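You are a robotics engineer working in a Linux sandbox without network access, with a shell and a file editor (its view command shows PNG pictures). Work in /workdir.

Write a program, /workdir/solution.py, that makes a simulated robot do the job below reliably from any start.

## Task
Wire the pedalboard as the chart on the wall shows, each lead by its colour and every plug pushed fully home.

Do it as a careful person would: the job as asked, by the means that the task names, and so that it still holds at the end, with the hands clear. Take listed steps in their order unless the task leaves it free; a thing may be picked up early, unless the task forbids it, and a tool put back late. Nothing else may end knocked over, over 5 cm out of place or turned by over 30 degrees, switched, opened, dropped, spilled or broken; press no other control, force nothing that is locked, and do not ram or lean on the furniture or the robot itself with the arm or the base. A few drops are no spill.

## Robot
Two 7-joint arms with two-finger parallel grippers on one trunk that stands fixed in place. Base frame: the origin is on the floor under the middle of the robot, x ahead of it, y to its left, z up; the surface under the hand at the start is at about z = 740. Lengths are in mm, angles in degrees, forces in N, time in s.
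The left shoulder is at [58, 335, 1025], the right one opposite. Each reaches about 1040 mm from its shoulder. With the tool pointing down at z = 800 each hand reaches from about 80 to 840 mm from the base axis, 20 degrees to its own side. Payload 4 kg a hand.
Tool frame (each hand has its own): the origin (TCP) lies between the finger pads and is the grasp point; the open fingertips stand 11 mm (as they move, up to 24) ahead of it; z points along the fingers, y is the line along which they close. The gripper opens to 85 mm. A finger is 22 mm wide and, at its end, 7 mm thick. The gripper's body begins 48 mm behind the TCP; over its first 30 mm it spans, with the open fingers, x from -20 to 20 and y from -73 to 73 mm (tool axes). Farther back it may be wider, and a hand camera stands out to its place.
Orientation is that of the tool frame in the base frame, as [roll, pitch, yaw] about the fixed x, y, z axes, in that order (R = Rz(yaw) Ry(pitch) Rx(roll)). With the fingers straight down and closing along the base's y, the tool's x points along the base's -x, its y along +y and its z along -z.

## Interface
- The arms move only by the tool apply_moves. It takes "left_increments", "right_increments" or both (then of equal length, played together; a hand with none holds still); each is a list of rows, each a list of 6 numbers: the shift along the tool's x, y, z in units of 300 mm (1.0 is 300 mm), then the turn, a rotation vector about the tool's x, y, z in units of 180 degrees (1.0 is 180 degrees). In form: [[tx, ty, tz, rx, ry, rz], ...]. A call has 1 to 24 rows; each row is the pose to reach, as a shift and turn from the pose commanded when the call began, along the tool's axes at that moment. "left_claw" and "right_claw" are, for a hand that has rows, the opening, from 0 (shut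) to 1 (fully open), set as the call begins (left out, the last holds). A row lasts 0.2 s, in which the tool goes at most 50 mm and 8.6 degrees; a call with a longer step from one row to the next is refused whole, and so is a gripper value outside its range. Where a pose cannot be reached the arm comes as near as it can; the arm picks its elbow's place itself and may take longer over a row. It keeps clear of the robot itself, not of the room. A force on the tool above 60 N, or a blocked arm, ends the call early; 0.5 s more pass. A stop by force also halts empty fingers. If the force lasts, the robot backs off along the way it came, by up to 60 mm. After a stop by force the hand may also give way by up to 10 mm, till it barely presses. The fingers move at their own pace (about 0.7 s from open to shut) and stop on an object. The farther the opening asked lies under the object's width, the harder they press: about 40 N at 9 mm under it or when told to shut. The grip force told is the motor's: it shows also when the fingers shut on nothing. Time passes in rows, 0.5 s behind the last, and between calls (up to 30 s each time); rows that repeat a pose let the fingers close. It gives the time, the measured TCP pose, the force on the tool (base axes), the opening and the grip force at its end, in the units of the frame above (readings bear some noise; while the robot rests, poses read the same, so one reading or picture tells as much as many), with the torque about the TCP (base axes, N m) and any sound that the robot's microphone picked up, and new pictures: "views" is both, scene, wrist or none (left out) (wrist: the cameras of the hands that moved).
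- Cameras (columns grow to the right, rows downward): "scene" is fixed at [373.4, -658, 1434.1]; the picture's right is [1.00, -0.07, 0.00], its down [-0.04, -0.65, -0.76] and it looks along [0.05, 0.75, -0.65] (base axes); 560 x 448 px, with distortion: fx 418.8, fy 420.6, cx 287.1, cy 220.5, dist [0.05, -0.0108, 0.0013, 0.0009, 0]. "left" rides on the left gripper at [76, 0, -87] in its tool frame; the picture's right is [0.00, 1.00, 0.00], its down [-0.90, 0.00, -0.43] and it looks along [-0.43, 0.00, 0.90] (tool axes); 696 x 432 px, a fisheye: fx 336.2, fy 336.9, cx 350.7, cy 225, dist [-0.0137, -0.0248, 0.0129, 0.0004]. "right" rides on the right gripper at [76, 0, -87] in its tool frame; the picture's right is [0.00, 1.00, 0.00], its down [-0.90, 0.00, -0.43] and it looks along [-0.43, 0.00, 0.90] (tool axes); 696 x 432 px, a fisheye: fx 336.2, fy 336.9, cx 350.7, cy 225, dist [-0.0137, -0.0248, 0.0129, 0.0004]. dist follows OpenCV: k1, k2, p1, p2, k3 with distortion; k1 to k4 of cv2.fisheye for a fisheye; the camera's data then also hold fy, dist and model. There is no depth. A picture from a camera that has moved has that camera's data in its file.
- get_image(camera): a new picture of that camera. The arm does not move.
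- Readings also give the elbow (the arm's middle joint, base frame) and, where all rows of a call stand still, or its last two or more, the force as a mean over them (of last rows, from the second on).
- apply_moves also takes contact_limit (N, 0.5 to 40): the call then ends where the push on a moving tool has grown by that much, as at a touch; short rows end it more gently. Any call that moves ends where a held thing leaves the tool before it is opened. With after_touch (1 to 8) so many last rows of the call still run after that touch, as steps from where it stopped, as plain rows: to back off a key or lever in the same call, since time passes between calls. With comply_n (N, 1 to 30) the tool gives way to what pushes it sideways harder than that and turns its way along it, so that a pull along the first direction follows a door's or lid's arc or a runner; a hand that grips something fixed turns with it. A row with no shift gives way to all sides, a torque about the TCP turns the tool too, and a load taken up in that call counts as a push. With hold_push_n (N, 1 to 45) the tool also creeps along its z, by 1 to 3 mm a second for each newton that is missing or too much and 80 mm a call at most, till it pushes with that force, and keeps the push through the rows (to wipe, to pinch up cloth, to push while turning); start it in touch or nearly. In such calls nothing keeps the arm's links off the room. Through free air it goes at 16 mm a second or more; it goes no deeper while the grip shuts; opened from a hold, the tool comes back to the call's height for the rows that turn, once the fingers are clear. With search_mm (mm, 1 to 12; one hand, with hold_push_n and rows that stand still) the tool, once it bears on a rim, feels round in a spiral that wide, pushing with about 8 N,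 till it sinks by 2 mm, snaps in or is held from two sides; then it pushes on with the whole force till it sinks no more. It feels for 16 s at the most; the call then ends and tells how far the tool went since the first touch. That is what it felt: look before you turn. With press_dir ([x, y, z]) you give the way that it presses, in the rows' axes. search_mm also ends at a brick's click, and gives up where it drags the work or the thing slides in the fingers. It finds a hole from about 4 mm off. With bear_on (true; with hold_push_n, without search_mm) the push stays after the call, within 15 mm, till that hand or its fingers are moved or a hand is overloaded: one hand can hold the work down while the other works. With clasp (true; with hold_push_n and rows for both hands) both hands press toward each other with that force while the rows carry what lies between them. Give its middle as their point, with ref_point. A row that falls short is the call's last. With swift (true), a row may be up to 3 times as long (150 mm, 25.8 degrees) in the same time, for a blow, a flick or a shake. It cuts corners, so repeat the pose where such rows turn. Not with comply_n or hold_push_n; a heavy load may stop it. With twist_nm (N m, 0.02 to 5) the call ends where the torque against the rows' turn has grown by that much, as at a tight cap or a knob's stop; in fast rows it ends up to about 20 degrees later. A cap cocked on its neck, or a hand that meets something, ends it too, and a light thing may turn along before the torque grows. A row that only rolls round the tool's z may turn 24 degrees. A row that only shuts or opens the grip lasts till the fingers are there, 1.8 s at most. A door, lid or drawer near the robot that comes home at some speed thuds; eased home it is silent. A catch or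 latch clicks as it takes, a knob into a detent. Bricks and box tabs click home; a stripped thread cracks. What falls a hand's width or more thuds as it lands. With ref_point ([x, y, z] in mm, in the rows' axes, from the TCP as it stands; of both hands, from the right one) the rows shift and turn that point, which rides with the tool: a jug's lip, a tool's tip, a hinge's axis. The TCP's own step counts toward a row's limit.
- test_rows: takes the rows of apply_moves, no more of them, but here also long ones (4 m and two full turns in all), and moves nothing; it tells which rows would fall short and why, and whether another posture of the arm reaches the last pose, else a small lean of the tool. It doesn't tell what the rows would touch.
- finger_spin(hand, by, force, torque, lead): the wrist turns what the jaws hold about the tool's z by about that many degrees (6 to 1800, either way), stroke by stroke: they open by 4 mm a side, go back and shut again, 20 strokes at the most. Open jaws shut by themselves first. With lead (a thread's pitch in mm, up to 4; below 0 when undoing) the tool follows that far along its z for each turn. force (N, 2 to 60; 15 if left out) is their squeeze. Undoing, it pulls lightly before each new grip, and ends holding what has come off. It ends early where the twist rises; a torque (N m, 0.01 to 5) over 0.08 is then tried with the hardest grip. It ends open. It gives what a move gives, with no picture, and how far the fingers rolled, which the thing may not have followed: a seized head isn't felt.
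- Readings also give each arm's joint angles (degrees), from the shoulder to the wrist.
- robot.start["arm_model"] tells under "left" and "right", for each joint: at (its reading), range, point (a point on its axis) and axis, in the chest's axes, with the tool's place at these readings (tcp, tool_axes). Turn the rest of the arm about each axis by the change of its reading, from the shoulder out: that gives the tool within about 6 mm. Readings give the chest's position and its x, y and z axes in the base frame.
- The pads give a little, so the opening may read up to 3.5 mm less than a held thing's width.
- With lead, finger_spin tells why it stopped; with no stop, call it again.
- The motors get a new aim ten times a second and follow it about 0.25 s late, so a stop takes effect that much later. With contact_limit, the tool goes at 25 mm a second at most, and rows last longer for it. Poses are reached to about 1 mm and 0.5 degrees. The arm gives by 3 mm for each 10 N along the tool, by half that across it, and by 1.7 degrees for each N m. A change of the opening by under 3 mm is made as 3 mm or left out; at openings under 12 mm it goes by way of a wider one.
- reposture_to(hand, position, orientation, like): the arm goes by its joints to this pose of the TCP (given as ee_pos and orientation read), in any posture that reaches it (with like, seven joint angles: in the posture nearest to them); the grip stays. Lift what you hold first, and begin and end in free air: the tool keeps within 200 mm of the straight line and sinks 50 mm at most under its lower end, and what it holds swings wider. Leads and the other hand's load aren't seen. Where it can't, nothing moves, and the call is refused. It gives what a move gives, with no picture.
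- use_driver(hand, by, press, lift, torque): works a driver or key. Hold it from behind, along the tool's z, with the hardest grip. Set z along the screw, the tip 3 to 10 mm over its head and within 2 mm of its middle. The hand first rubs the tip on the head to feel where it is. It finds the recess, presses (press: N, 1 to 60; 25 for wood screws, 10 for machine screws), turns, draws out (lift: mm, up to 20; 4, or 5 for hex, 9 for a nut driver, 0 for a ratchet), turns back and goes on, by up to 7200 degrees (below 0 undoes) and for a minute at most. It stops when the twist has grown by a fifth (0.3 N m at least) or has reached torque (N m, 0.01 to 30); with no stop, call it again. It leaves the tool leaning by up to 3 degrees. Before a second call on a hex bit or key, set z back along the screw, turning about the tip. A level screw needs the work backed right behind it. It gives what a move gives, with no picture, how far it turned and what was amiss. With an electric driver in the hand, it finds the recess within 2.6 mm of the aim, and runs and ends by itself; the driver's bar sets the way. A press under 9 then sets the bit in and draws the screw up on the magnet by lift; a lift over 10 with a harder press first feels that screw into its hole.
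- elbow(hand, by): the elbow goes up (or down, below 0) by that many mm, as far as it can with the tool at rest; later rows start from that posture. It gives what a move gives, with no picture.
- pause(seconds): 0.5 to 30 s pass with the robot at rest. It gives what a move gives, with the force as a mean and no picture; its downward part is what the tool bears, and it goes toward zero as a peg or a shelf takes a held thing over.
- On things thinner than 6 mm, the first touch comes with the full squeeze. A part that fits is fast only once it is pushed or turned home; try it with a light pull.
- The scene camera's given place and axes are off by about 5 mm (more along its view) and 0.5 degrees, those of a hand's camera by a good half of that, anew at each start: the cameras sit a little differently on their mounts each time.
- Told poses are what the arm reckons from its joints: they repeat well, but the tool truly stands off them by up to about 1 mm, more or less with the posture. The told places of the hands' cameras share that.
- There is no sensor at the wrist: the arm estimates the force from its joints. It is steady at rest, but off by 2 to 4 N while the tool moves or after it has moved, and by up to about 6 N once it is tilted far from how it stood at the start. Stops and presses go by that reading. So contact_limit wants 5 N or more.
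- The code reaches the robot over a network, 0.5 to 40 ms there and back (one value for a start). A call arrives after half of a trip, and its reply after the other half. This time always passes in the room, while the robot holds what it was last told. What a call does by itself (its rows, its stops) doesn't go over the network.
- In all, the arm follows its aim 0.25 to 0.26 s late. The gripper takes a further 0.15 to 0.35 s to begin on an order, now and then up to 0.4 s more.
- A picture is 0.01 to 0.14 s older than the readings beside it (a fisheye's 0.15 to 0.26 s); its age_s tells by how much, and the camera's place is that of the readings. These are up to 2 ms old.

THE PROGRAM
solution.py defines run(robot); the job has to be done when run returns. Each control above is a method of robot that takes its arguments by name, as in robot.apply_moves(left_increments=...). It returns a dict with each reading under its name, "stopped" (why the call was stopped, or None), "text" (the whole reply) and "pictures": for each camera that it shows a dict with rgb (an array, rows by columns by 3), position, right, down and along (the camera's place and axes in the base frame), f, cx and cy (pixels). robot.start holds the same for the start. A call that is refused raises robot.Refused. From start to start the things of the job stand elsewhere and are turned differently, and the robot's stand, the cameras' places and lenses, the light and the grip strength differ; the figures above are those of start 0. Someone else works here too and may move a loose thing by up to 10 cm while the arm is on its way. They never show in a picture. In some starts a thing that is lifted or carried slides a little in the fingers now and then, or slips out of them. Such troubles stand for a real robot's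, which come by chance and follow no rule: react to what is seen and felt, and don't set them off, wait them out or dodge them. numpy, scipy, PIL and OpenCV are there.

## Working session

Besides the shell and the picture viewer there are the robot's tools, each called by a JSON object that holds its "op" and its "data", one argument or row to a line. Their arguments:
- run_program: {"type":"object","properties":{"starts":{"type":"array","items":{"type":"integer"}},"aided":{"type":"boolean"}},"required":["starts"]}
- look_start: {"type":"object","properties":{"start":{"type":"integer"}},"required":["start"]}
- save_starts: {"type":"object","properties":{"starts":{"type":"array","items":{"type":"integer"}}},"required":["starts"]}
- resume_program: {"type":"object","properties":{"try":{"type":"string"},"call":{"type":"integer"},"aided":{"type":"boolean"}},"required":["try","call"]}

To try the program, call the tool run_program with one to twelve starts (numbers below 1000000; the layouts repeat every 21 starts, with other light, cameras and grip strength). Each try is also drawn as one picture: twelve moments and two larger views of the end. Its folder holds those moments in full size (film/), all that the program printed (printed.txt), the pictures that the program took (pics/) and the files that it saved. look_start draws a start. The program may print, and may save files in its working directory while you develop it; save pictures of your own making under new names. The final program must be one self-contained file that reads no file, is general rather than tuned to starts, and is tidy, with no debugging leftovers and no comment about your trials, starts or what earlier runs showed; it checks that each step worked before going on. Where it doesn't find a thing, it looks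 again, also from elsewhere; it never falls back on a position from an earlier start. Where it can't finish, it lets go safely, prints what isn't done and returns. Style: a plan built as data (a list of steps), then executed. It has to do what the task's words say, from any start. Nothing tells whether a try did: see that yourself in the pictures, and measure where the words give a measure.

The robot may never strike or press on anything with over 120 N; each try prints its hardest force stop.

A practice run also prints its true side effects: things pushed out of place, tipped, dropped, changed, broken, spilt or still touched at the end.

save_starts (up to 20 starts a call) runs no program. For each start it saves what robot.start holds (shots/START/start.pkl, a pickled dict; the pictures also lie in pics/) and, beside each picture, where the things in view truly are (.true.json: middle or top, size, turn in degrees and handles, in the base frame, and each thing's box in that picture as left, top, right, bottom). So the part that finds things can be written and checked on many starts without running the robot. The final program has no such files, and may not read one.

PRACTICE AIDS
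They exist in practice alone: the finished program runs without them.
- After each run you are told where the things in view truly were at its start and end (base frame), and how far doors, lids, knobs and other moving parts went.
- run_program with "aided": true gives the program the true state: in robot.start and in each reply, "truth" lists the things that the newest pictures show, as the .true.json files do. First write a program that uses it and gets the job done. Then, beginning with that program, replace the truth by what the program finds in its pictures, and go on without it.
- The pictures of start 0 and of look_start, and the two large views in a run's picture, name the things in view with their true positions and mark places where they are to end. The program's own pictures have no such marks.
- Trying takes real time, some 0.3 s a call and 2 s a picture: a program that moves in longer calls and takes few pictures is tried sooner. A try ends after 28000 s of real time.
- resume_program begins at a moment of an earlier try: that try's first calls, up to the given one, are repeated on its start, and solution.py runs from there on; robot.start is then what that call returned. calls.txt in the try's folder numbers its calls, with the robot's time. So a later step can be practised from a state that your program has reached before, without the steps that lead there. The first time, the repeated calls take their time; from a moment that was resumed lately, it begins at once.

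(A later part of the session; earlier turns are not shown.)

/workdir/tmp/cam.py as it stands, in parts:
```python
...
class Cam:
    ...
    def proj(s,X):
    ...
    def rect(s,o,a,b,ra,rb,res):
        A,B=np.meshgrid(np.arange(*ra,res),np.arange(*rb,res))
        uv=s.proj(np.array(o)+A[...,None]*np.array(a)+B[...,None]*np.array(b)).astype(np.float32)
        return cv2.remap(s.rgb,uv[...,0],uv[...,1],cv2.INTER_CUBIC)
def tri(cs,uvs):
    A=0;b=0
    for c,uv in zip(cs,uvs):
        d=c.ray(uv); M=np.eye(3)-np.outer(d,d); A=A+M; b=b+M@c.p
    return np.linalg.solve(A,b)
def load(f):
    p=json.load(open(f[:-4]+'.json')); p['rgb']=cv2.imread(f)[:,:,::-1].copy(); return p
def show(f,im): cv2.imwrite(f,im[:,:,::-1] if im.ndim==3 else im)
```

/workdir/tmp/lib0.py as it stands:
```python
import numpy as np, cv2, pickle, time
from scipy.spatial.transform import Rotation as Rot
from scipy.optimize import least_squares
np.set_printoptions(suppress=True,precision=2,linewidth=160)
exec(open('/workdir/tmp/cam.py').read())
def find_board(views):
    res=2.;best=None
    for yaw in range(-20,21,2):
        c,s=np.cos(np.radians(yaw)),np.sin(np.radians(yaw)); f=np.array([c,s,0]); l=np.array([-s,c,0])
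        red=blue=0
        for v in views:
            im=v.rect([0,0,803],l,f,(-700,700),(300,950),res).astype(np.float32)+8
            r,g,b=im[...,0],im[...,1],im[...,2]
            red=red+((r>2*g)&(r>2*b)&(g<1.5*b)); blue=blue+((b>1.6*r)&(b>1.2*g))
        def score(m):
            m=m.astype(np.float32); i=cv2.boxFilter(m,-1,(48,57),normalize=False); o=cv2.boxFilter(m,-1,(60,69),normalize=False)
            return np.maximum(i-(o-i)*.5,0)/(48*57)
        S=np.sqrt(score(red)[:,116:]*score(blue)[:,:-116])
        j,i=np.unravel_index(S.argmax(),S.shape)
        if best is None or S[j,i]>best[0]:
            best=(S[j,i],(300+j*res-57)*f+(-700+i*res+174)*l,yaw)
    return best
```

```bash
cd /workdir; for D in $(ls -dt runs/* | head -2); do echo $D; cut -c1-220 $D/log.txt; done
```

```text
runs/009_start0
start [-4.6  0.2  0.6] [179.9, 0.0, -179.9] [-0.2, 1.7, 0.5] [-0.26, -0.03, -0.15] 12.0  
push 3 [ 1.6  0.2 -0.3] [-180.0, -0.3, -179.9] [-3.8, -0.4, -2.2] [-0.2, -0.1, -0.09] 12.0  
push 6 [ 3.1  0.2 -0.2] [-179.9, -0.4, -179.8] [-5.5, -0.3, -0.7] [-0.3, -0.01, -0.09] 12.0  
push 9 [4.1 0.4 0. ] [-179.9, -0.7, -179.8] [-8.5, -1.5, -0.5] [-0.13, 0.12, -0.14] 12.0  
push 11 [ 5.3  0.4 -0.1] [-179.9, -0.8, -179.8] [-10.2, -2.2, -0.1] [-0.02, 0.08, -0.14] 12.0  
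push 13 [6.1 0.4 0.1] [-179.7, -1.4, 180.0] [-12.4, -1.9, 0.3] [-0.04, 0.11, -0.05] 12.0  
push 15 [6.7 0.3 0.1] [-179.7, -1.6, -180.0] [-15.7, -2.0, 1.2] [-0.06, 0.19, -0.04] 12.0  
push 17 [7.2 0.2 0.1] [-179.7, -1.8, -179.8] [-18.0, -2.6, 2.0] [-0.08, 0.27, -0.01] 12.0  
push 19 [11.3  0.4  0. ] [-179.9, -1.7, -179.8] [-16.1, -1.7, 0.9] [-0.21, -0.1, -0.08] 12.0 snap 
push 21 [11.4  0.4  0.1] [-179.8, -1.8, -179.8] [-19.3, -1.9, 2.2] [-0.26, -0.07, -0.08] 12.0  
push 23 [11.5  0.4  0.2] [-179.9, -2.2, -180.0] [-22.8, -1.7, 3.3] [-0.3, -0.1, -0.07] 12.0  
push 25 [11.8  0.4  0.2] [-179.9, -2.9, -179.8] [-26.2, -2.1, 3.6] [-0.3, -0.08, -0.05] 12.0  
push 27 [11.9  0.2  0.1] [-179.9, -3.0, -179.7] [-28.3, -2.3, 4.6] [-0.25, -0.08, -0.03] 12.0  
pull 0 [11.   0.4 -0.8] [180.0, -0.1, 179.9] [-4.0, 0.6, -3.5] [-0.14, -0.12, 0.05] 12.0  
pull -2 [10.9  0.4 -0.9] [179.9, 0.2, 179.8] [0.7, 0.7, -4.2] [-0.09, -0.19, 0.06] 12.0  
pull -4 [10.8  0.4 -0.9] [179.9, 0.4, 179.7] [4.3, 0.8, -5.3] [-0.15, -0.23, 0.06] 12.0  
pull -6 [10.4  0.5 -0.9] [179.9, 0.6, 179.7] [7.5, 1.1, -6.2] [-0.12, -0.3, 0.04] 12.0  
pull -8 [ 8.   0.3 -0.9] [179.9, 0.6, 179.7] [7.9, 0.0, -6.3] [0.11, -0.18, 0.0] 12.0  
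pull -10 [ 1.3  0.5 -0.7] [-179.9, -0.1, 179.8] [-0.4, -0.8, -1.5] [-0.18, 0.28, -0.07] 12.0 pop 
pull -12 [-0.4  0.9  0.6] [180.0, 0.2, 179.8] [-0.6, -0.2, 0.9] [0.09, -0.07, 0.0] 12.0  
pull -14 [-2.1  1.   0. ] [180.0, 0.2, 179.8] [-0.3, 0.3, 1.0] [0.06, -0.05, 0.06] 12.0  
runs/008_start0
start [-4.2  0.5  0.5] [-179.7, 0.3, 179.7] [0.3, 1.3, -0.4] [-0.19, 0.07, -0.06] 13.7  
push 6 [ 5.3  0.5 -0.7] [-179.8, 0.1, 179.8] [-2.0, 1.7, -1.7] [-0.26, 0.01, -0.04] 13.7  
push 12 [10.9  0.5 -0.4] [-179.7, 0.0, 179.8] [-4.3, 0.9, -2.6] [-0.11, -0.09, -0.03] 13.7  
push 16 [15.1  0.5 -0.1] [-179.7, -0.3, 179.9] [-4.1, 0.6, -2.7] [-0.08, 0.01, -0.05] 13.7  
push 20 [17.6  0.5 -0.4] [-179.7, -0.4, 179.9] [-5.6, 0.7, -2.6] [-0.13, 0.02, -0.1] 13.7  
push 23 [18.1  0.5 -0.3] [-179.6, -0.6, 180.0] [-10.0, 0.2, -1.2] [-0.15, -0.03, -0.14] 13.7  
push 26 [18.6  0.3 -0.1] [-179.9, -1.0, 179.8] [-15.2, -0.4, 0.4] [-0.18, -0.07, -0.05] 13.7  
push 28 [18.7  0.3  0. ] [-179.7, -1.2, 180.0] [-17.2, -0.4, 0.7] [-0.15, -0.09, -0.11] 13.7  
push 30 [19.1  0.5  0. ] [-179.8, -1.8, 179.7] [-20.0, -2.5, 2.1] [-0.17, -0.06, -0.07] 13.7  
push 32 [21.2  0.6 -0.5] [-179.8, -1.9, 179.8] [-20.3, -0.4, 2.0] [-0.3, -0.05, -0.04] 13.7  
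push 34 [28.2  0.5 -0.6] [-179.8, -1.9, 179.9] [-10.9, 0.7, -2.2] [-0.2, -0.17, -0.15] 13.7  
push 36 [30.9  0.3 -0.9] [-179.6, -1.1, -179.9] [-11.9, 0.6, -1.4] [-0.29, -0.17, -0.08] 13.7 snap 
push 38 [31.   0.3 -0.8] [-179.5, -1.3, -179.9] [-14.3, 0.5, -1.6] [-0.27, -0.14, -0.09] 13.7  
push 41 [31.1  0.3 -0.6] [-179.8, -1.7, 179.9] [-19.0, -0.1, 0.4] [-0.3, -0.15, -0.06] 13.7  
push 44 [31.3  0.4 -0.5] [-179.7, -2.0, 179.9] [-24.8, -2.1, 2.3] [-0.29, -0.12, -0.09] 13.7  
pull 0 [30.7  0.2 -1.3] [-180.0, -0.5, 179.9] [-4.6, 1.7, -2.8] [-0.26, -0.02, 0.09] 13.7  
pull -2 [30.7  0.2 -1.4] [179.9, -0.2, 179.9] [0.3, 1.9, -3.7] [-0.26, -0.07, 0.07] 13.7  
pull -4 [30.7  0.5 -1.5] [179.9, 0.0, 179.8] [3.7, 2.0, -4.9] [-0.23, -0.1, 0.09] 13.7  
pull -6 [30.6  0.5 -1.5] [179.9, 0.1, 179.8] [7.0, 2.3, -6.0] [-0.23, -0.08, 0.1] 13.7  
pull -8 [29.7  0.3 -1.6] [-179.9, 0.5, 179.7] [9.7, 3.0, -6.6] [-0.26, -0.11, 0.13] 13.7  
pull -10 [26.9  0.5 -1.3] [-179.8, 0.4, 179.7] [8.3, 2.6, -5.3] [-0.16, 0.01, 0.01] 13.7  
pull -12 [24.5  0.5 -1.3] [-179.8, 0.4, 179.7] [8.4, 3.0, -5.6] [-0.14, -0.06, 0.03] 13.7  
pull -14 [22.3  0.4 -1.3] [-179.8, 0.4, 179.7] [8.6, 2.0, -5.1] [0.02, 0.03, 0.03] 13.7  
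```

```bash
cd /workdir; cat > tmp/m1.py <<'E'
exec(open('/workdir/tmp/lib0.py').read())
ims=[load(f'runs/005_start0/pics/{n:03d}_right.png')['rgb'][195:432,305:392] for n in (15,17,19,56,58,60)]
im=np.hstack([cv2.resize(im,None,fx=3,fy=3,interpolation=cv2.INTER_CUBIC) for im in ims])
show('tmp/a.png',(255*(im/255.)**.6).astype(np.uint8))
L=pickle.load(open('runs/003_start0/log.pkl','rb')); x=pickle.load(open('tmp/corr.pkl','rb'))[0,'right']
c=Cam(L[9]['pic'],x[:6])
print(tri([c,Cam(L[6]['pic'],x[:6]),Cam(L[5]['pic'],x[:6])],[(387,1023-864),(1158-696,406),(320,412)]))
im=c.rect([740,15,1000],[0,-1,0],[0,0,-1],(-260,260),(-160,200),.5)
show('tmp/b.png',im)
E
python3 tmp/m1.py
```

```text
[748.5   38.74 880.15]
```

View /workdir/tmp/a.png

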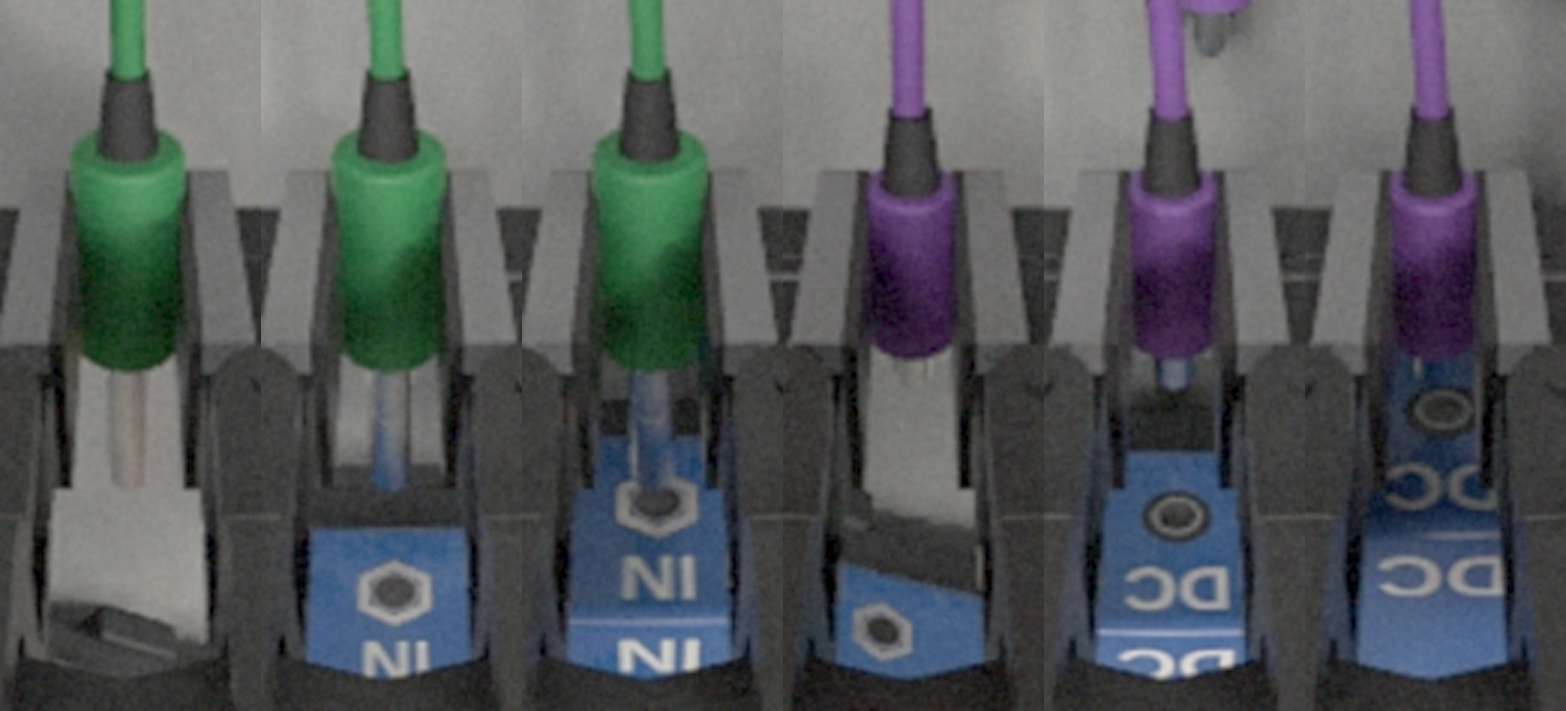

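View /workdir/tmp/b.png

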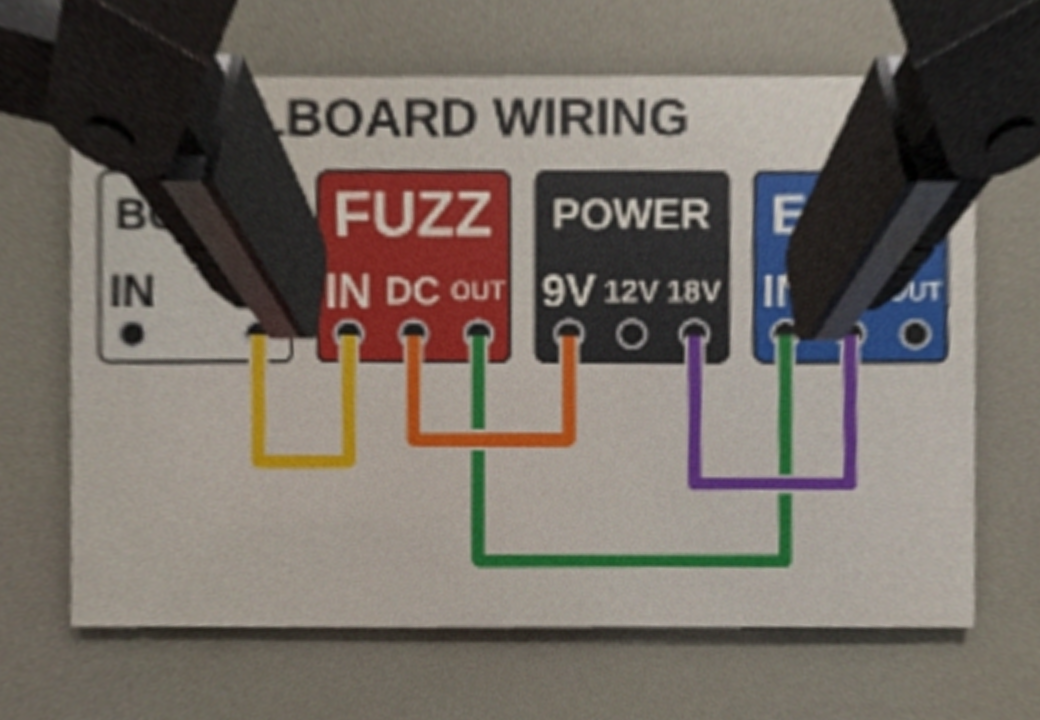

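{"op": "save_starts", "data": {
  "starts": [100,101,102,103,104,105,106,107,108,109,110,111,112,113,114,115,116,117,118,119]
}}

```text
shots/100: start.pkl, pics/000_scene.true.json, pics/000_right.true.json, pics/000_left.true.json
shots/101: start.pkl, pics/000_scene.true.json, pics/000_right.true.json, pics/000_left.true.json
shots/102: start.pkl, pics/000_scene.true.json, pics/000_right.true.json, pics/000_left.true.json
shots/103: start.pkl, pics/000_scene.true.json, pics/000_right.true.json, pics/000_left.true.json
shots/104: start.pkl, pics/000_scene.true.json, pics/000_right.true.json, pics/000_left.true.json
shots/105: start.pkl, pics/000_scene.true.json, pics/000_right.true.json, pics/000_left.true.json
shots/106: start.pkl, pics/000_scene.true.json, pics/000_right.true.json, pics/000_left.true.json
shots/107: start.pkl, pics/000_scene.true.json, pics/000_right.true.json, pics/000_left.true.json
shots/108: start.pkl, pics/000_scene.true.json, pics/000_right.true.json, pics/000_left.true.json
shots/109: start.pkl, pics/000_scene.true.json, pics/000_right.true.json, pics/000_left.true.json
shots/110: start.pkl, pics/000_scene.true.json, pics/000_right.true.json, pics/000_left.true.json
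shots/111: start.pkl, pics/000_scene.true.json, pics/000_right.true.json, pics/000_left.true.json
shots/112: start.pkl, pics/000_scene.true.json, pics/000_right.true.json, pics/000_left.true.json
shots/113: start.pkl, pics/000_scene.true.json, pics/000_right.true.json, pics/000_left.true.json
shots/114: start.pkl, pics/000_scene.true.json, pics/000_right.true.json, pics/000_left.true.json
shots/115: start.pkl, pics/000_scene.true.json, pics/000_right.true.json, pics/000_left.true.json
shots/116: start.pkl, pics/000_scene.true.json, pics/000_right.true.json, pics/000_left.true.json
shots/117: start.pkl, pics/000_scene.true.json, pics/000_right.true.json, pics/000_left.true.json
shots/118: start.pkl, pics/000_scene.true.json, pics/000_right.true.json, pics/000_left.true.json
shots/119: start.pkl, pics/000_scene.true.json, pics/000_right.true.json, pics/000_left.true.json
```

```bash
cd /workdir; cat > tmp/m1.py <<'E'
exec(open('/workdir/tmp/lib0.py').read())
import glob
def hs(rgb):
    im=rgb.astype(np.float32); m=im.mean(2); g=(m>50)&(m<235)&(np.ptp(im,axis=2)<.3*m)
    gain=np.median(im[g]/m[g,None],0); im=im/gain
    a=im[...,0]-(im[...,1]+im[...,2])/2; b=(im[...,1]-im[...,2])*.866
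    return np.degrees(np.arctan2(b,a))%360,np.hypot(a,b)/(im.max(2)+10),im.max(2),gain
S={}
for d in glob.glob('shots/*'):
    s=pickle.load(open(d+'/start.pkl','rb'))
    for h in ('left','right'):
        c=Cam(s['pictures'][h]); H,A,V,gain=hs(c.rgb); S.setdefault('gain',[]).append(np.r_[gain,np.median(V)])
        for t in json.load(open(f'{d}/pics/000_{h}.true.json'))['things']:
            if 'plug' in t['name']:
                f,l=axes=(lambda y:(np.array([np.cos(y),np.sin(y),0]),0))(np.radians(t['yaw']+90))
                u,v=c.proj(np.array(t['centre'])-f*(9 if 'patch' in t['name'] else 0)).round().astype(int)
                if 130<u<570 and 15<v<255:
                    w=np.s_[v-6:v+7,u-6:u+7]; k=np.argsort(-(A[w]*V[w]).ravel())[:25]
                    S.setdefault(t['name'][:3],[]).append([np.median(x[w].ravel()[k]) for x in (H,A,V)])
for k,v in S.items(): print(k,len(v)); print(np.percentile(v,[0,3,50,97,100],axis=0).T)
s=pickle.load(open('shots/0/start.pkl','rb')); H,A,V,g=hs(s['pictures']['right']['rgb'])
for n,(u,v) in dict(wood=(90,185),head=(180,95),jig=(183,175),red=(520,285),blue=(330,305),holder=(166,26),nut=(207,6)).items(): print(n,H[v,u],A[v,u],V[v,u])
E
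python3 tmp/m1.py
```

```text
gain 82
[[  1.02   1.03   1.1    1.13   1.13]
 [  0.99   0.99   1.01   1.03   1.03]
 [  0.85   0.87   0.89   0.95   0.98]
 [ 82.89  87.49 119.48 171.7  182.29]]
yel 91
[[ 47.21  48.31  50.33  58.41  66.55]
 [  0.41   0.57   0.69   0.73   0.75]
 [172.95 179.35 216.44 237.48 243.83]]
ora 128
[[ 20.12  20.98  23.08  25.84  27.13]
 [  0.51   0.54   0.61   0.67   0.69]
 [184.76 187.86 216.38 231.46 233.16]]
gre 129
[[132.33 132.76 134.46 137.66 139.81]
 [  0.38   0.39   0.47   0.51   0.51]
 [108.88 128.25 161.19 226.24 241.31]]
pur 97
[[266.44 267.79 269.98 272.44 273.06]
 [  0.37   0.38   0.42   0.46   0.46]
 [108.17 152.93 190.27 260.26 268.06]]
wood 35.575783 0.35816246 214.8282
head 6.6014323 0.27893096 145.15419
jig 134.90924 0.3179265 117.918175
red 5.459994 0.20717567 185.79736
blue 219.113 0.57679635 166.18225
holder 34.01114 0.3435063 191.60353
nut 91.74106 0.037096567 252.68181
```

```bash
mkdir -p /workdir/src; cd /workdir; cat > src/a_vision.py <<'E'
"""Wire the pedalboard as the chart on the wall shows.

Both hand cameras are calibrated on the row of jacks, the chart is read, and a plan with one step
for each plug is built and executed. Lengths are in mm, angles in degrees, forces in N.
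"""
from dataclasses import dataclass
from functools import cached_property
from itertools import permutations

import cv2
import numpy as np
from scipy.optimize import least_squares
from scipy.spatial.transform import Rotation

UP = np.array([0.0, 0.0, 1.0])
TABLE_Z = 740.0
FINGERTIP = 24.0        # nearly shut fingertips ahead of the TCP


@dataclass(frozen=True)
class PlugType:
    radius: float
    body: float         # length of the coloured body
    pin: float
    grip: float         # where it is held, behind the front of the body
    boot: float = 10.0


@dataclass(frozen=True)
class Jack:
    name: str
    offset: float       # to the left of the board's middle
    takes: PlugType


PATCH = PlugType(radius=7.0, body=32.0, pin=30.0, grip=18.0)
POWER = PlugType(radius=6.0, body=25.0, pin=10.0, grip=15.5)
JACKS = (
    Jack("BOOST IN", 206, PATCH), Jack("BOOST OUT", 142, PATCH),
    Jack("FUZZ IN", 91, PATCH), Jack("FUZZ DC", 58, POWER), Jack("FUZZ OUT", 25, PATCH),
    Jack("POWER 9V", -26, POWER), Jack("POWER 12V", -58, POWER), Jack("POWER 18V", -90, POWER),
    Jack("ECHO IN", -141, PATCH), Jack("ECHO DC", -174, POWER), Jack("ECHO OUT", -207, PATCH),
)
RED_PEDAL, BLUE_PEDAL = 58.0, -174.0    # their middles along the board
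JACK_HEIGHT, PEDAL_HEIGHT = 43.5, 63.0  # over the table

# Hue, half the width of its band, and the saturation of a full pixel.
LEAD_COLOURS = {"yellow": (54, 16, 0.6), "orange": (23, 12, 0.55),
                "green": (135, 30, 0.42), "purple": (271, 28, 0.38)}
COLOURS = {**LEAD_COLOURS, "red": (2, 14, 0.5), "blue": (217, 24, 0.45)}


# ---------------------------------------------------------------- geometry

def unit(v):
    return v / np.linalg.norm(v, axis=-1, keepdims=True)


def heading(yaw, pitch=0.0):
    """Unit vector with this yaw, rising by pitch."""
    yaw, pitch = np.radians(yaw), np.radians(pitch)
    return np.stack([np.cos(yaw) * np.cos(pitch), np.sin(yaw) * np.cos(pitch),
                     np.sin(pitch) + 0 * yaw], axis=-1)


def yaw_of(v):
    return np.degrees(np.arctan2(v[..., 1], v[..., 0]))


def wrap(angle, period=360.0):
    return (angle + period / 2) % period - period / 2


def tool_axes(yaw, tilt=0.0):
    """Fingers down, camera facing along yaw; tilt swings the fingertips forward."""
    return Rotation.from_euler("yz", [-tilt, yaw], degrees=True).as_matrix() @ np.diag([-1.0, 1.0, -1.0])


def lookup(image, uv):
    """Interpolate an image at an array of (column, row) points."""
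    flat = uv.reshape(-1, uv.shape[-2], 2).astype(np.float32)
    values = cv2.remap(image, flat[..., 0], flat[..., 1], cv2.INTER_LINEAR)
    return values.reshape(uv.shape[:-1])


def peak_offset(before, at, after):
    """Where a parabola through three samples has its top, from the middle one."""
    return 0.5 * (before - after) / np.minimum(before - 2 * at + after, -1e-6)


@dataclass(frozen=True)
class Board:
    """The middle of the row of jacks and the way that plugs go in."""
    middle: np.ndarray
    yaw: float

    @property
    def inward(self):
        return heading(self.yaw)

    @property
    def left(self):
        return heading(self.yaw + 90)

    @property
    def table(self):
        return self.middle[2] - JACK_HEIGHT

    def at(self, front, left, height=JACK_HEIGHT):
        """The point so far in front of the jacks, left of the middle and over the table."""
        return self.middle - front * self.inward + left * self.left + (height - JACK_HEIGHT) * UP

    def front_of(self, point):
        return (self.middle - point) @ self.inward

    def left_of(self, point):
        return (point - self.middle) @ self.left


@dataclass(frozen=True)
class Plug:
    """A plug's pose: the middle of its body and the way its pin points."""
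    colour: str
    kind: PlugType
    middle: np.ndarray
    axis: np.ndarray

    @property
    def yaw(self):
        return float(yaw_of(self.axis))

    @property
    def pitch(self):
        return float(np.degrees(np.arcsin(self.axis[2])))

    @property
    def grip(self):
        return self.along(self.kind.body / 2 - self.kind.grip)

    @property
    def tip(self):
        return self.along(self.kind.body / 2 + self.kind.pin)

    @property
    def tail(self):
        return self.along(-self.kind.body / 2 - self.kind.boot)

    def along(self, distance):
        return self.middle + np.multiply.outer(distance, self.axis)

    def posed(self, middle, axis):
        return Plug(self.colour, self.kind, middle, axis)

    def nudged(self, change):
        """Changed by (ahead, left, up, yaw, pitch)."""
        shift = change[0] * heading(self.yaw) + change[1] * heading(self.yaw + 90) + change[2] * UP
        return self.posed(self.middle + shift, heading(self.yaw + change[3], self.pitch + change[4]))


# ---------------------------------------------------------------- pictures

class View:
    """A picture of a hand's fisheye camera, with the error of its mount taken out."""

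    def __init__(self, picture, mount=np.zeros(6)):
        self.picture = picture
        axes = Rotation.from_matrix(np.array([picture[k] for k in ("right", "down", "along")]).T)
        self.position = np.asarray(picture["position"], float) + axes.apply(mount[:3])
        self.axes = (axes * Rotation.from_rotvec(mount[3:], degrees=True)).as_matrix()
        self.focal = np.array([picture["f"], picture.get("fy", picture["f"])])
        self.centre = np.array([picture["cx"], picture["cy"]])
        self.lens = np.r_[np.asarray(picture.get("dist", np.zeros(4)))[3::-1], 1.0]

    def project(self, points):
        local = (points - self.position) @ self.axes
        radial = np.hypot(local[..., 0], local[..., 1]) + 1e-9
        angle = np.arctan2(radial, local[..., 2])
        scale = angle * np.polyval(self.lens, angle ** 2) / radial
        return self.centre + self.focal * local[..., :2] * scale[..., None]

    def plane(self, image, origin, right, down, columns, rows):
        """The image as it lies on a plane, sampled at these distances from the origin."""
        points = origin + columns[None, :, None] * right + rows[:, None, None] * down
        return lookup(image, self.project(points))

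    @cached_property
    def balanced(self):
        rgb = self.picture["rgb"].astype(np.float32)
        level = rgb.mean(axis=2)
        neutral = (level > 40) & (level < 235) & (np.ptp(rgb, axis=2) < 0.3 * level)
        return rgb / np.median(rgb[neutral] / level[neutral, None], axis=0) if neutral.any() else rgb

    @cached_property
    def grey(self):
        return self.balanced.mean(axis=2)

    @cached_property
    def chroma(self):
        """Complex image: its angle is the hue."""
        red, green, blue = np.moveaxis(cv2.GaussianBlur(self.balanced, (0, 0), 0.6), 2, 0)
        return red - (green + blue) / 2 + 0.866j * (green - blue)

    @cached_property
    def saturation(self):
        return (np.abs(self.chroma) / (self.balanced.max(axis=2) + 15)).astype(np.float32)

    def share(self, colour):
        """From 0 to 1, how much of each pixel has this colour, in light or shade."""
        hue, width, full = COLOURS[colour]
        off = np.abs(wrap(np.angle(self.chroma, deg=True) - hue))
        strength = np.clip((self.saturation / full - 0.25) / 0.65, 0, 1)
        return (strength * np.clip(3 * (1 - off / width), 0, 1)).astype(np.float32)

    def tint(self, colour):
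        """The colour's strength, in proportion to the part of a pixel that it covers."""
        turned = self.chroma * np.exp(-1j * np.radians(COLOURS[colour][0]))
        return np.maximum(turned.real - 1.5 * np.abs(turned.imag), 0).astype(np.float32)


def plug_outline(plug, eye):
    """Points on the edge of a plug's colour as seen from eye, and the way out of the colour."""
    kind, axis = plug.kind, plug.axis
    sight = eye - plug.middle
    across = sight - (sight @ axis) * axis
    near, side = unit(across), unit(np.cross(axis, across))
    half = kind.body / 2
    graze = np.degrees(np.arccos(kind.radius / np.linalg.norm(across)))
    points, outward = [], []

    def add(distance, radius, angles, way=None):
        radial = np.outer(np.cos(np.radians(angles)), near) + np.outer(np.sin(np.radians(angles)), side)
        points.append(plug.along(distance) + radius * radial)
        outward.append(radial if way is None else np.tile(way * axis, (len(angles), 1)))

    for distance in np.linspace(2.5 - half, half - 2.5, 9):
        add(distance, kind.radius, [graze, -graze])
    for end in (1, -1):
        face_shows = end * (sight @ axis) > half + 0.2 * np.linalg.norm(across)
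        if not face_shows:
            add(end * (half - 0.2), kind.radius - 0.3, [-45, -30, -15, 0, 15, 30, 45], end)
        elif end < 0:
            add(-half, 3.7, [-30, -10, 10, 30], end)
    add(-half - kind.boot, 2.0, [-30, -10, 10, 30], 1)
    return np.vstack(points), np.vstack(outward)


def find_edges(view, tint, plug, reach):
    """For each outline point: the colour's edge near it, the edge's normal, and whether it is clear."""
    points, outward = plug_outline(plug, view.position)
    pixels = view.project(points)
    normals = unit(view.project(points + 0.1 * outward) - pixels)
    steps = np.arange(-reach - 1.5, reach + 1.6, 0.5)
    lines = pixels[:, None] + steps[:, None] * normals[:, None]
    sideways = (normals[:, ::-1] * [1, -1])[:, None]
    profile = sum(lookup(tint, lines + k * sideways) for k in (-1, 0, 1)) / 3
    fall = cv2.GaussianBlur(profile[:, :-2] - profile[:, 2:], (7, 1), 1.2)
    rows, best = np.arange(len(fall)), fall[:, 1:-1].argmax(axis=1) + 1
    offset = peak_offset(fall[rows, best - 1], fall[rows, best], fall[rows, best + 1])
    clear = (np.abs(offset) <= 0.5) & (fall[rows, best] > max(2.0, 0.12 * np.median(fall.max(axis=1))))
    return pixels + (steps[best + 1] + 0.5 * offset)[:, None] * normals, normals, clear


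def fit_plug(views, guess, spread, reaches=(6, 3, 2)):
    """Fit a plug's outline to the views; spread tells how far (ahead, left, up, yaw, pitch) may be off.

    Gives the plug and the part of its outline that the last view confirms.
    """
    tints = [view.tint(guess.colour) for view in views]
    change = np.zeros(5)
    for reach in reaches:
        start = guess.nudged(change)
        edges = [find_edges(view, tint, start, reach) for view, tint in zip(views, tints)]

        def misses(trial, view, edge):
            points = plug_outline(guess.nudged(trial), view.position)[0]
            if len(points) != len(edge[0]):
                return np.full(len(edge[0]), 9.0)
            return np.where(edge[2], ((view.project(points) - edge[0]) * edge[1]).sum(axis=1), 9.0)

        change = least_squares(
            lambda trial: np.concatenate([misses(trial, *pair) for pair in zip(views, edges)]
                                         + [0.6 * trial / spread]),
            change, loss="soft_l1", f_scale=0.5, diff_step=None, max_nfev=25).x
    return guess.nudged(change), float(np.mean(np.abs(misses(change, views[-1], edges[-1])) < 1.2))
E
cat > tmp/m1.py <<'E'
exec(open('/workdir/src/a_vision.py').read())
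import pickle,sys,time; sys.path.insert(0,'tmp'); from cam import show
np.set_printoptions(suppress=True,precision=2,linewidth=160)
L=pickle.load(open('runs/005_start0/log.pkl','rb')); m=pickle.load(open('tmp/corr.pkl','rb'))[0,'right'][:6]
ims=[]
for k in (1,2,3,4,10,11,12,13):
    l=L[k]; v=View(l['pic'],m); p=np.array(l['read']['right_ee_pos']); R=Rotation.from_euler('xyz',l['read']['right_orientation'],degrees=True).as_matrix()
    col,kind=('green',PATCH) if k<9 else ('purple',POWER)
    g=Plug(col,kind,p+R@[0 if k<9 else -2.5,0,24-kind.radius],-R[:,0])
    for sp in ([3,1,.1,1,.1],[3,1,5,1,.1],[3,1,5,1,10]):
        t=time.time(); f,q=fit_plug([v],g,np.array(sp)); a=R.T@f.axis
        print(k,sp,R.T@(f.middle-p),'yaw %.1f pitch %.1f'%(np.degrees(a[1]),-np.degrees(a[2])),'q %.2f'%q,'%.2fs'%(time.time()-t))
    im=cv2.resize(v.picture['rgb'][205:335,315:380],None,fx=3,fy=3,interpolation=cv2.INTER_CUBIC); im=(255*(im/255.)**.6).astype(np.uint8)
    e=find_edges(v,v.tint(col),f,2)
    for u,ok in zip(e[0],e[2]): cv2.circle(im,tuple(((u-[315,205]+.5)*3).astype(int)),1,(255,0,0) if ok else (0,0,255),-1)
    for u in v.project(plug_outline(f,v.position)[0]): im[tuple(((u-[315,205]+.5)*3).astype(int))[::-1]]=255
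    ims.append(im)
show('tmp/a.png',np.hstack(ims))
E
python3 tmp/m1.py
```

```text
1 [3, 1, 0.1, 1, 0.1] [-0.06 -1.01 17.02] yaw -3.2 pitch -0.0 q 0.52 0.08s
1 [3, 1, 5, 1, 0.1] [-2.26 -0.9  21.32] yaw -3.6 pitch -0.0 q 0.73 0.03s
1 [3, 1, 5, 1, 10] [-0.37 -0.89 18.85] yaw -3.0 pitch -2.9 q 0.79 0.02s
2 [3, 1, 0.1, 1, 0.1] [-0.04 -0.25 17.02] yaw 0.0 pitch -0.0 q 0.39 0.06s
2 [3, 1, 5, 1, 0.1] [-2.34 -0.67 21.54] yaw -0.6 pitch -0.0 q 0.64 0.03s
2 [3, 1, 5, 1, 10] [-1.95 -0.66 21.02] yaw -0.7 pitch -0.6 q 0.61 0.03s
3 [3, 1, 0.1, 1, 0.1] [-0.18 -0.07 17.17] yaw 1.0 pitch -0.1 q 0.48 0.06s
3 [3, 1, 5, 1, 0.1] [-2.3  -0.26 20.94] yaw 0.4 pitch -0.0 q 0.76 0.02s
3 [3, 1, 5, 1, 10] [-2.43 -0.27 21.12] yaw 0.4 pitch 0.2 q 0.73 0.02s
4 [3, 1, 0.1, 1, 0.1] [-0.2  -0.28 17.23] yaw 0.5 pitch -0.1 q 0.42 0.06s
4 [3, 1, 5, 1, 0.1] [-2.17 -0.28 20.83] yaw 1.1 pitch -0.0 q 0.76 0.03s
4 [3, 1, 5, 1, 10] [-2.01 -0.28 20.62] yaw 1.1 pitch -0.3 q 0.76 0.03s
10 [3, 1, 0.1, 1, 0.1] [-2.05 -1.09 18.03] yaw -0.0 pitch -0.0 q 0.73 0.06s
10 [3, 1, 5, 1, 0.1] [-3.07 -1.   19.67] yaw -0.6 pitch 0.0 q 0.79 0.03s
10 [3, 1, 5, 1, 10] [-4.62 -0.93 21.59] yaw -0.8 pitch 2.3 q 0.73 0.03s
11 [3, 1, 0.1, 1, 0.1] [-1.86 -1.35 18.04] yaw -0.1 pitch -0.1 q 0.67 0.06s
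11 [3, 1, 5, 1, 0.1] [-3.11 -1.25 20.01] yaw -0.2 pitch -0.0 q 0.73 0.03s
11 [3, 1, 5, 1, 10] [-8.51 -0.86 26.83] yaw -0.2 pitch 7.9 q 0.76 0.04s
12 [3, 1, 0.1, 1, 0.1] [-2.26 -1.09 18.05] yaw 0.9 pitch -0.1 q 0.70 0.07s
12 [3, 1, 5, 1, 0.1] [-3.89 -0.67 20.44] yaw -0.0 pitch 0.0 q 0.61 0.03s
12 [3, 1, 5, 1, 10] [-10.4   -0.54  28.61] yaw 1.0 pitch 10.1 q 0.73 0.04s
13 [3, 1, 0.1, 1, 0.1] [-2.16 -0.05 18.05] yaw -2.8 pitch -0.0 q 0.48 0.07s
13 [3, 1, 5, 1, 0.1] [-3.91 -0.68 20.61] yaw -1.3 pitch 0.0 q 0.67 0.03s
13 [3, 1, 5, 1, 10] [-9.93 -0.41 28.15] yaw -0.0 pitch 9.2 q 0.76 0.03s
```

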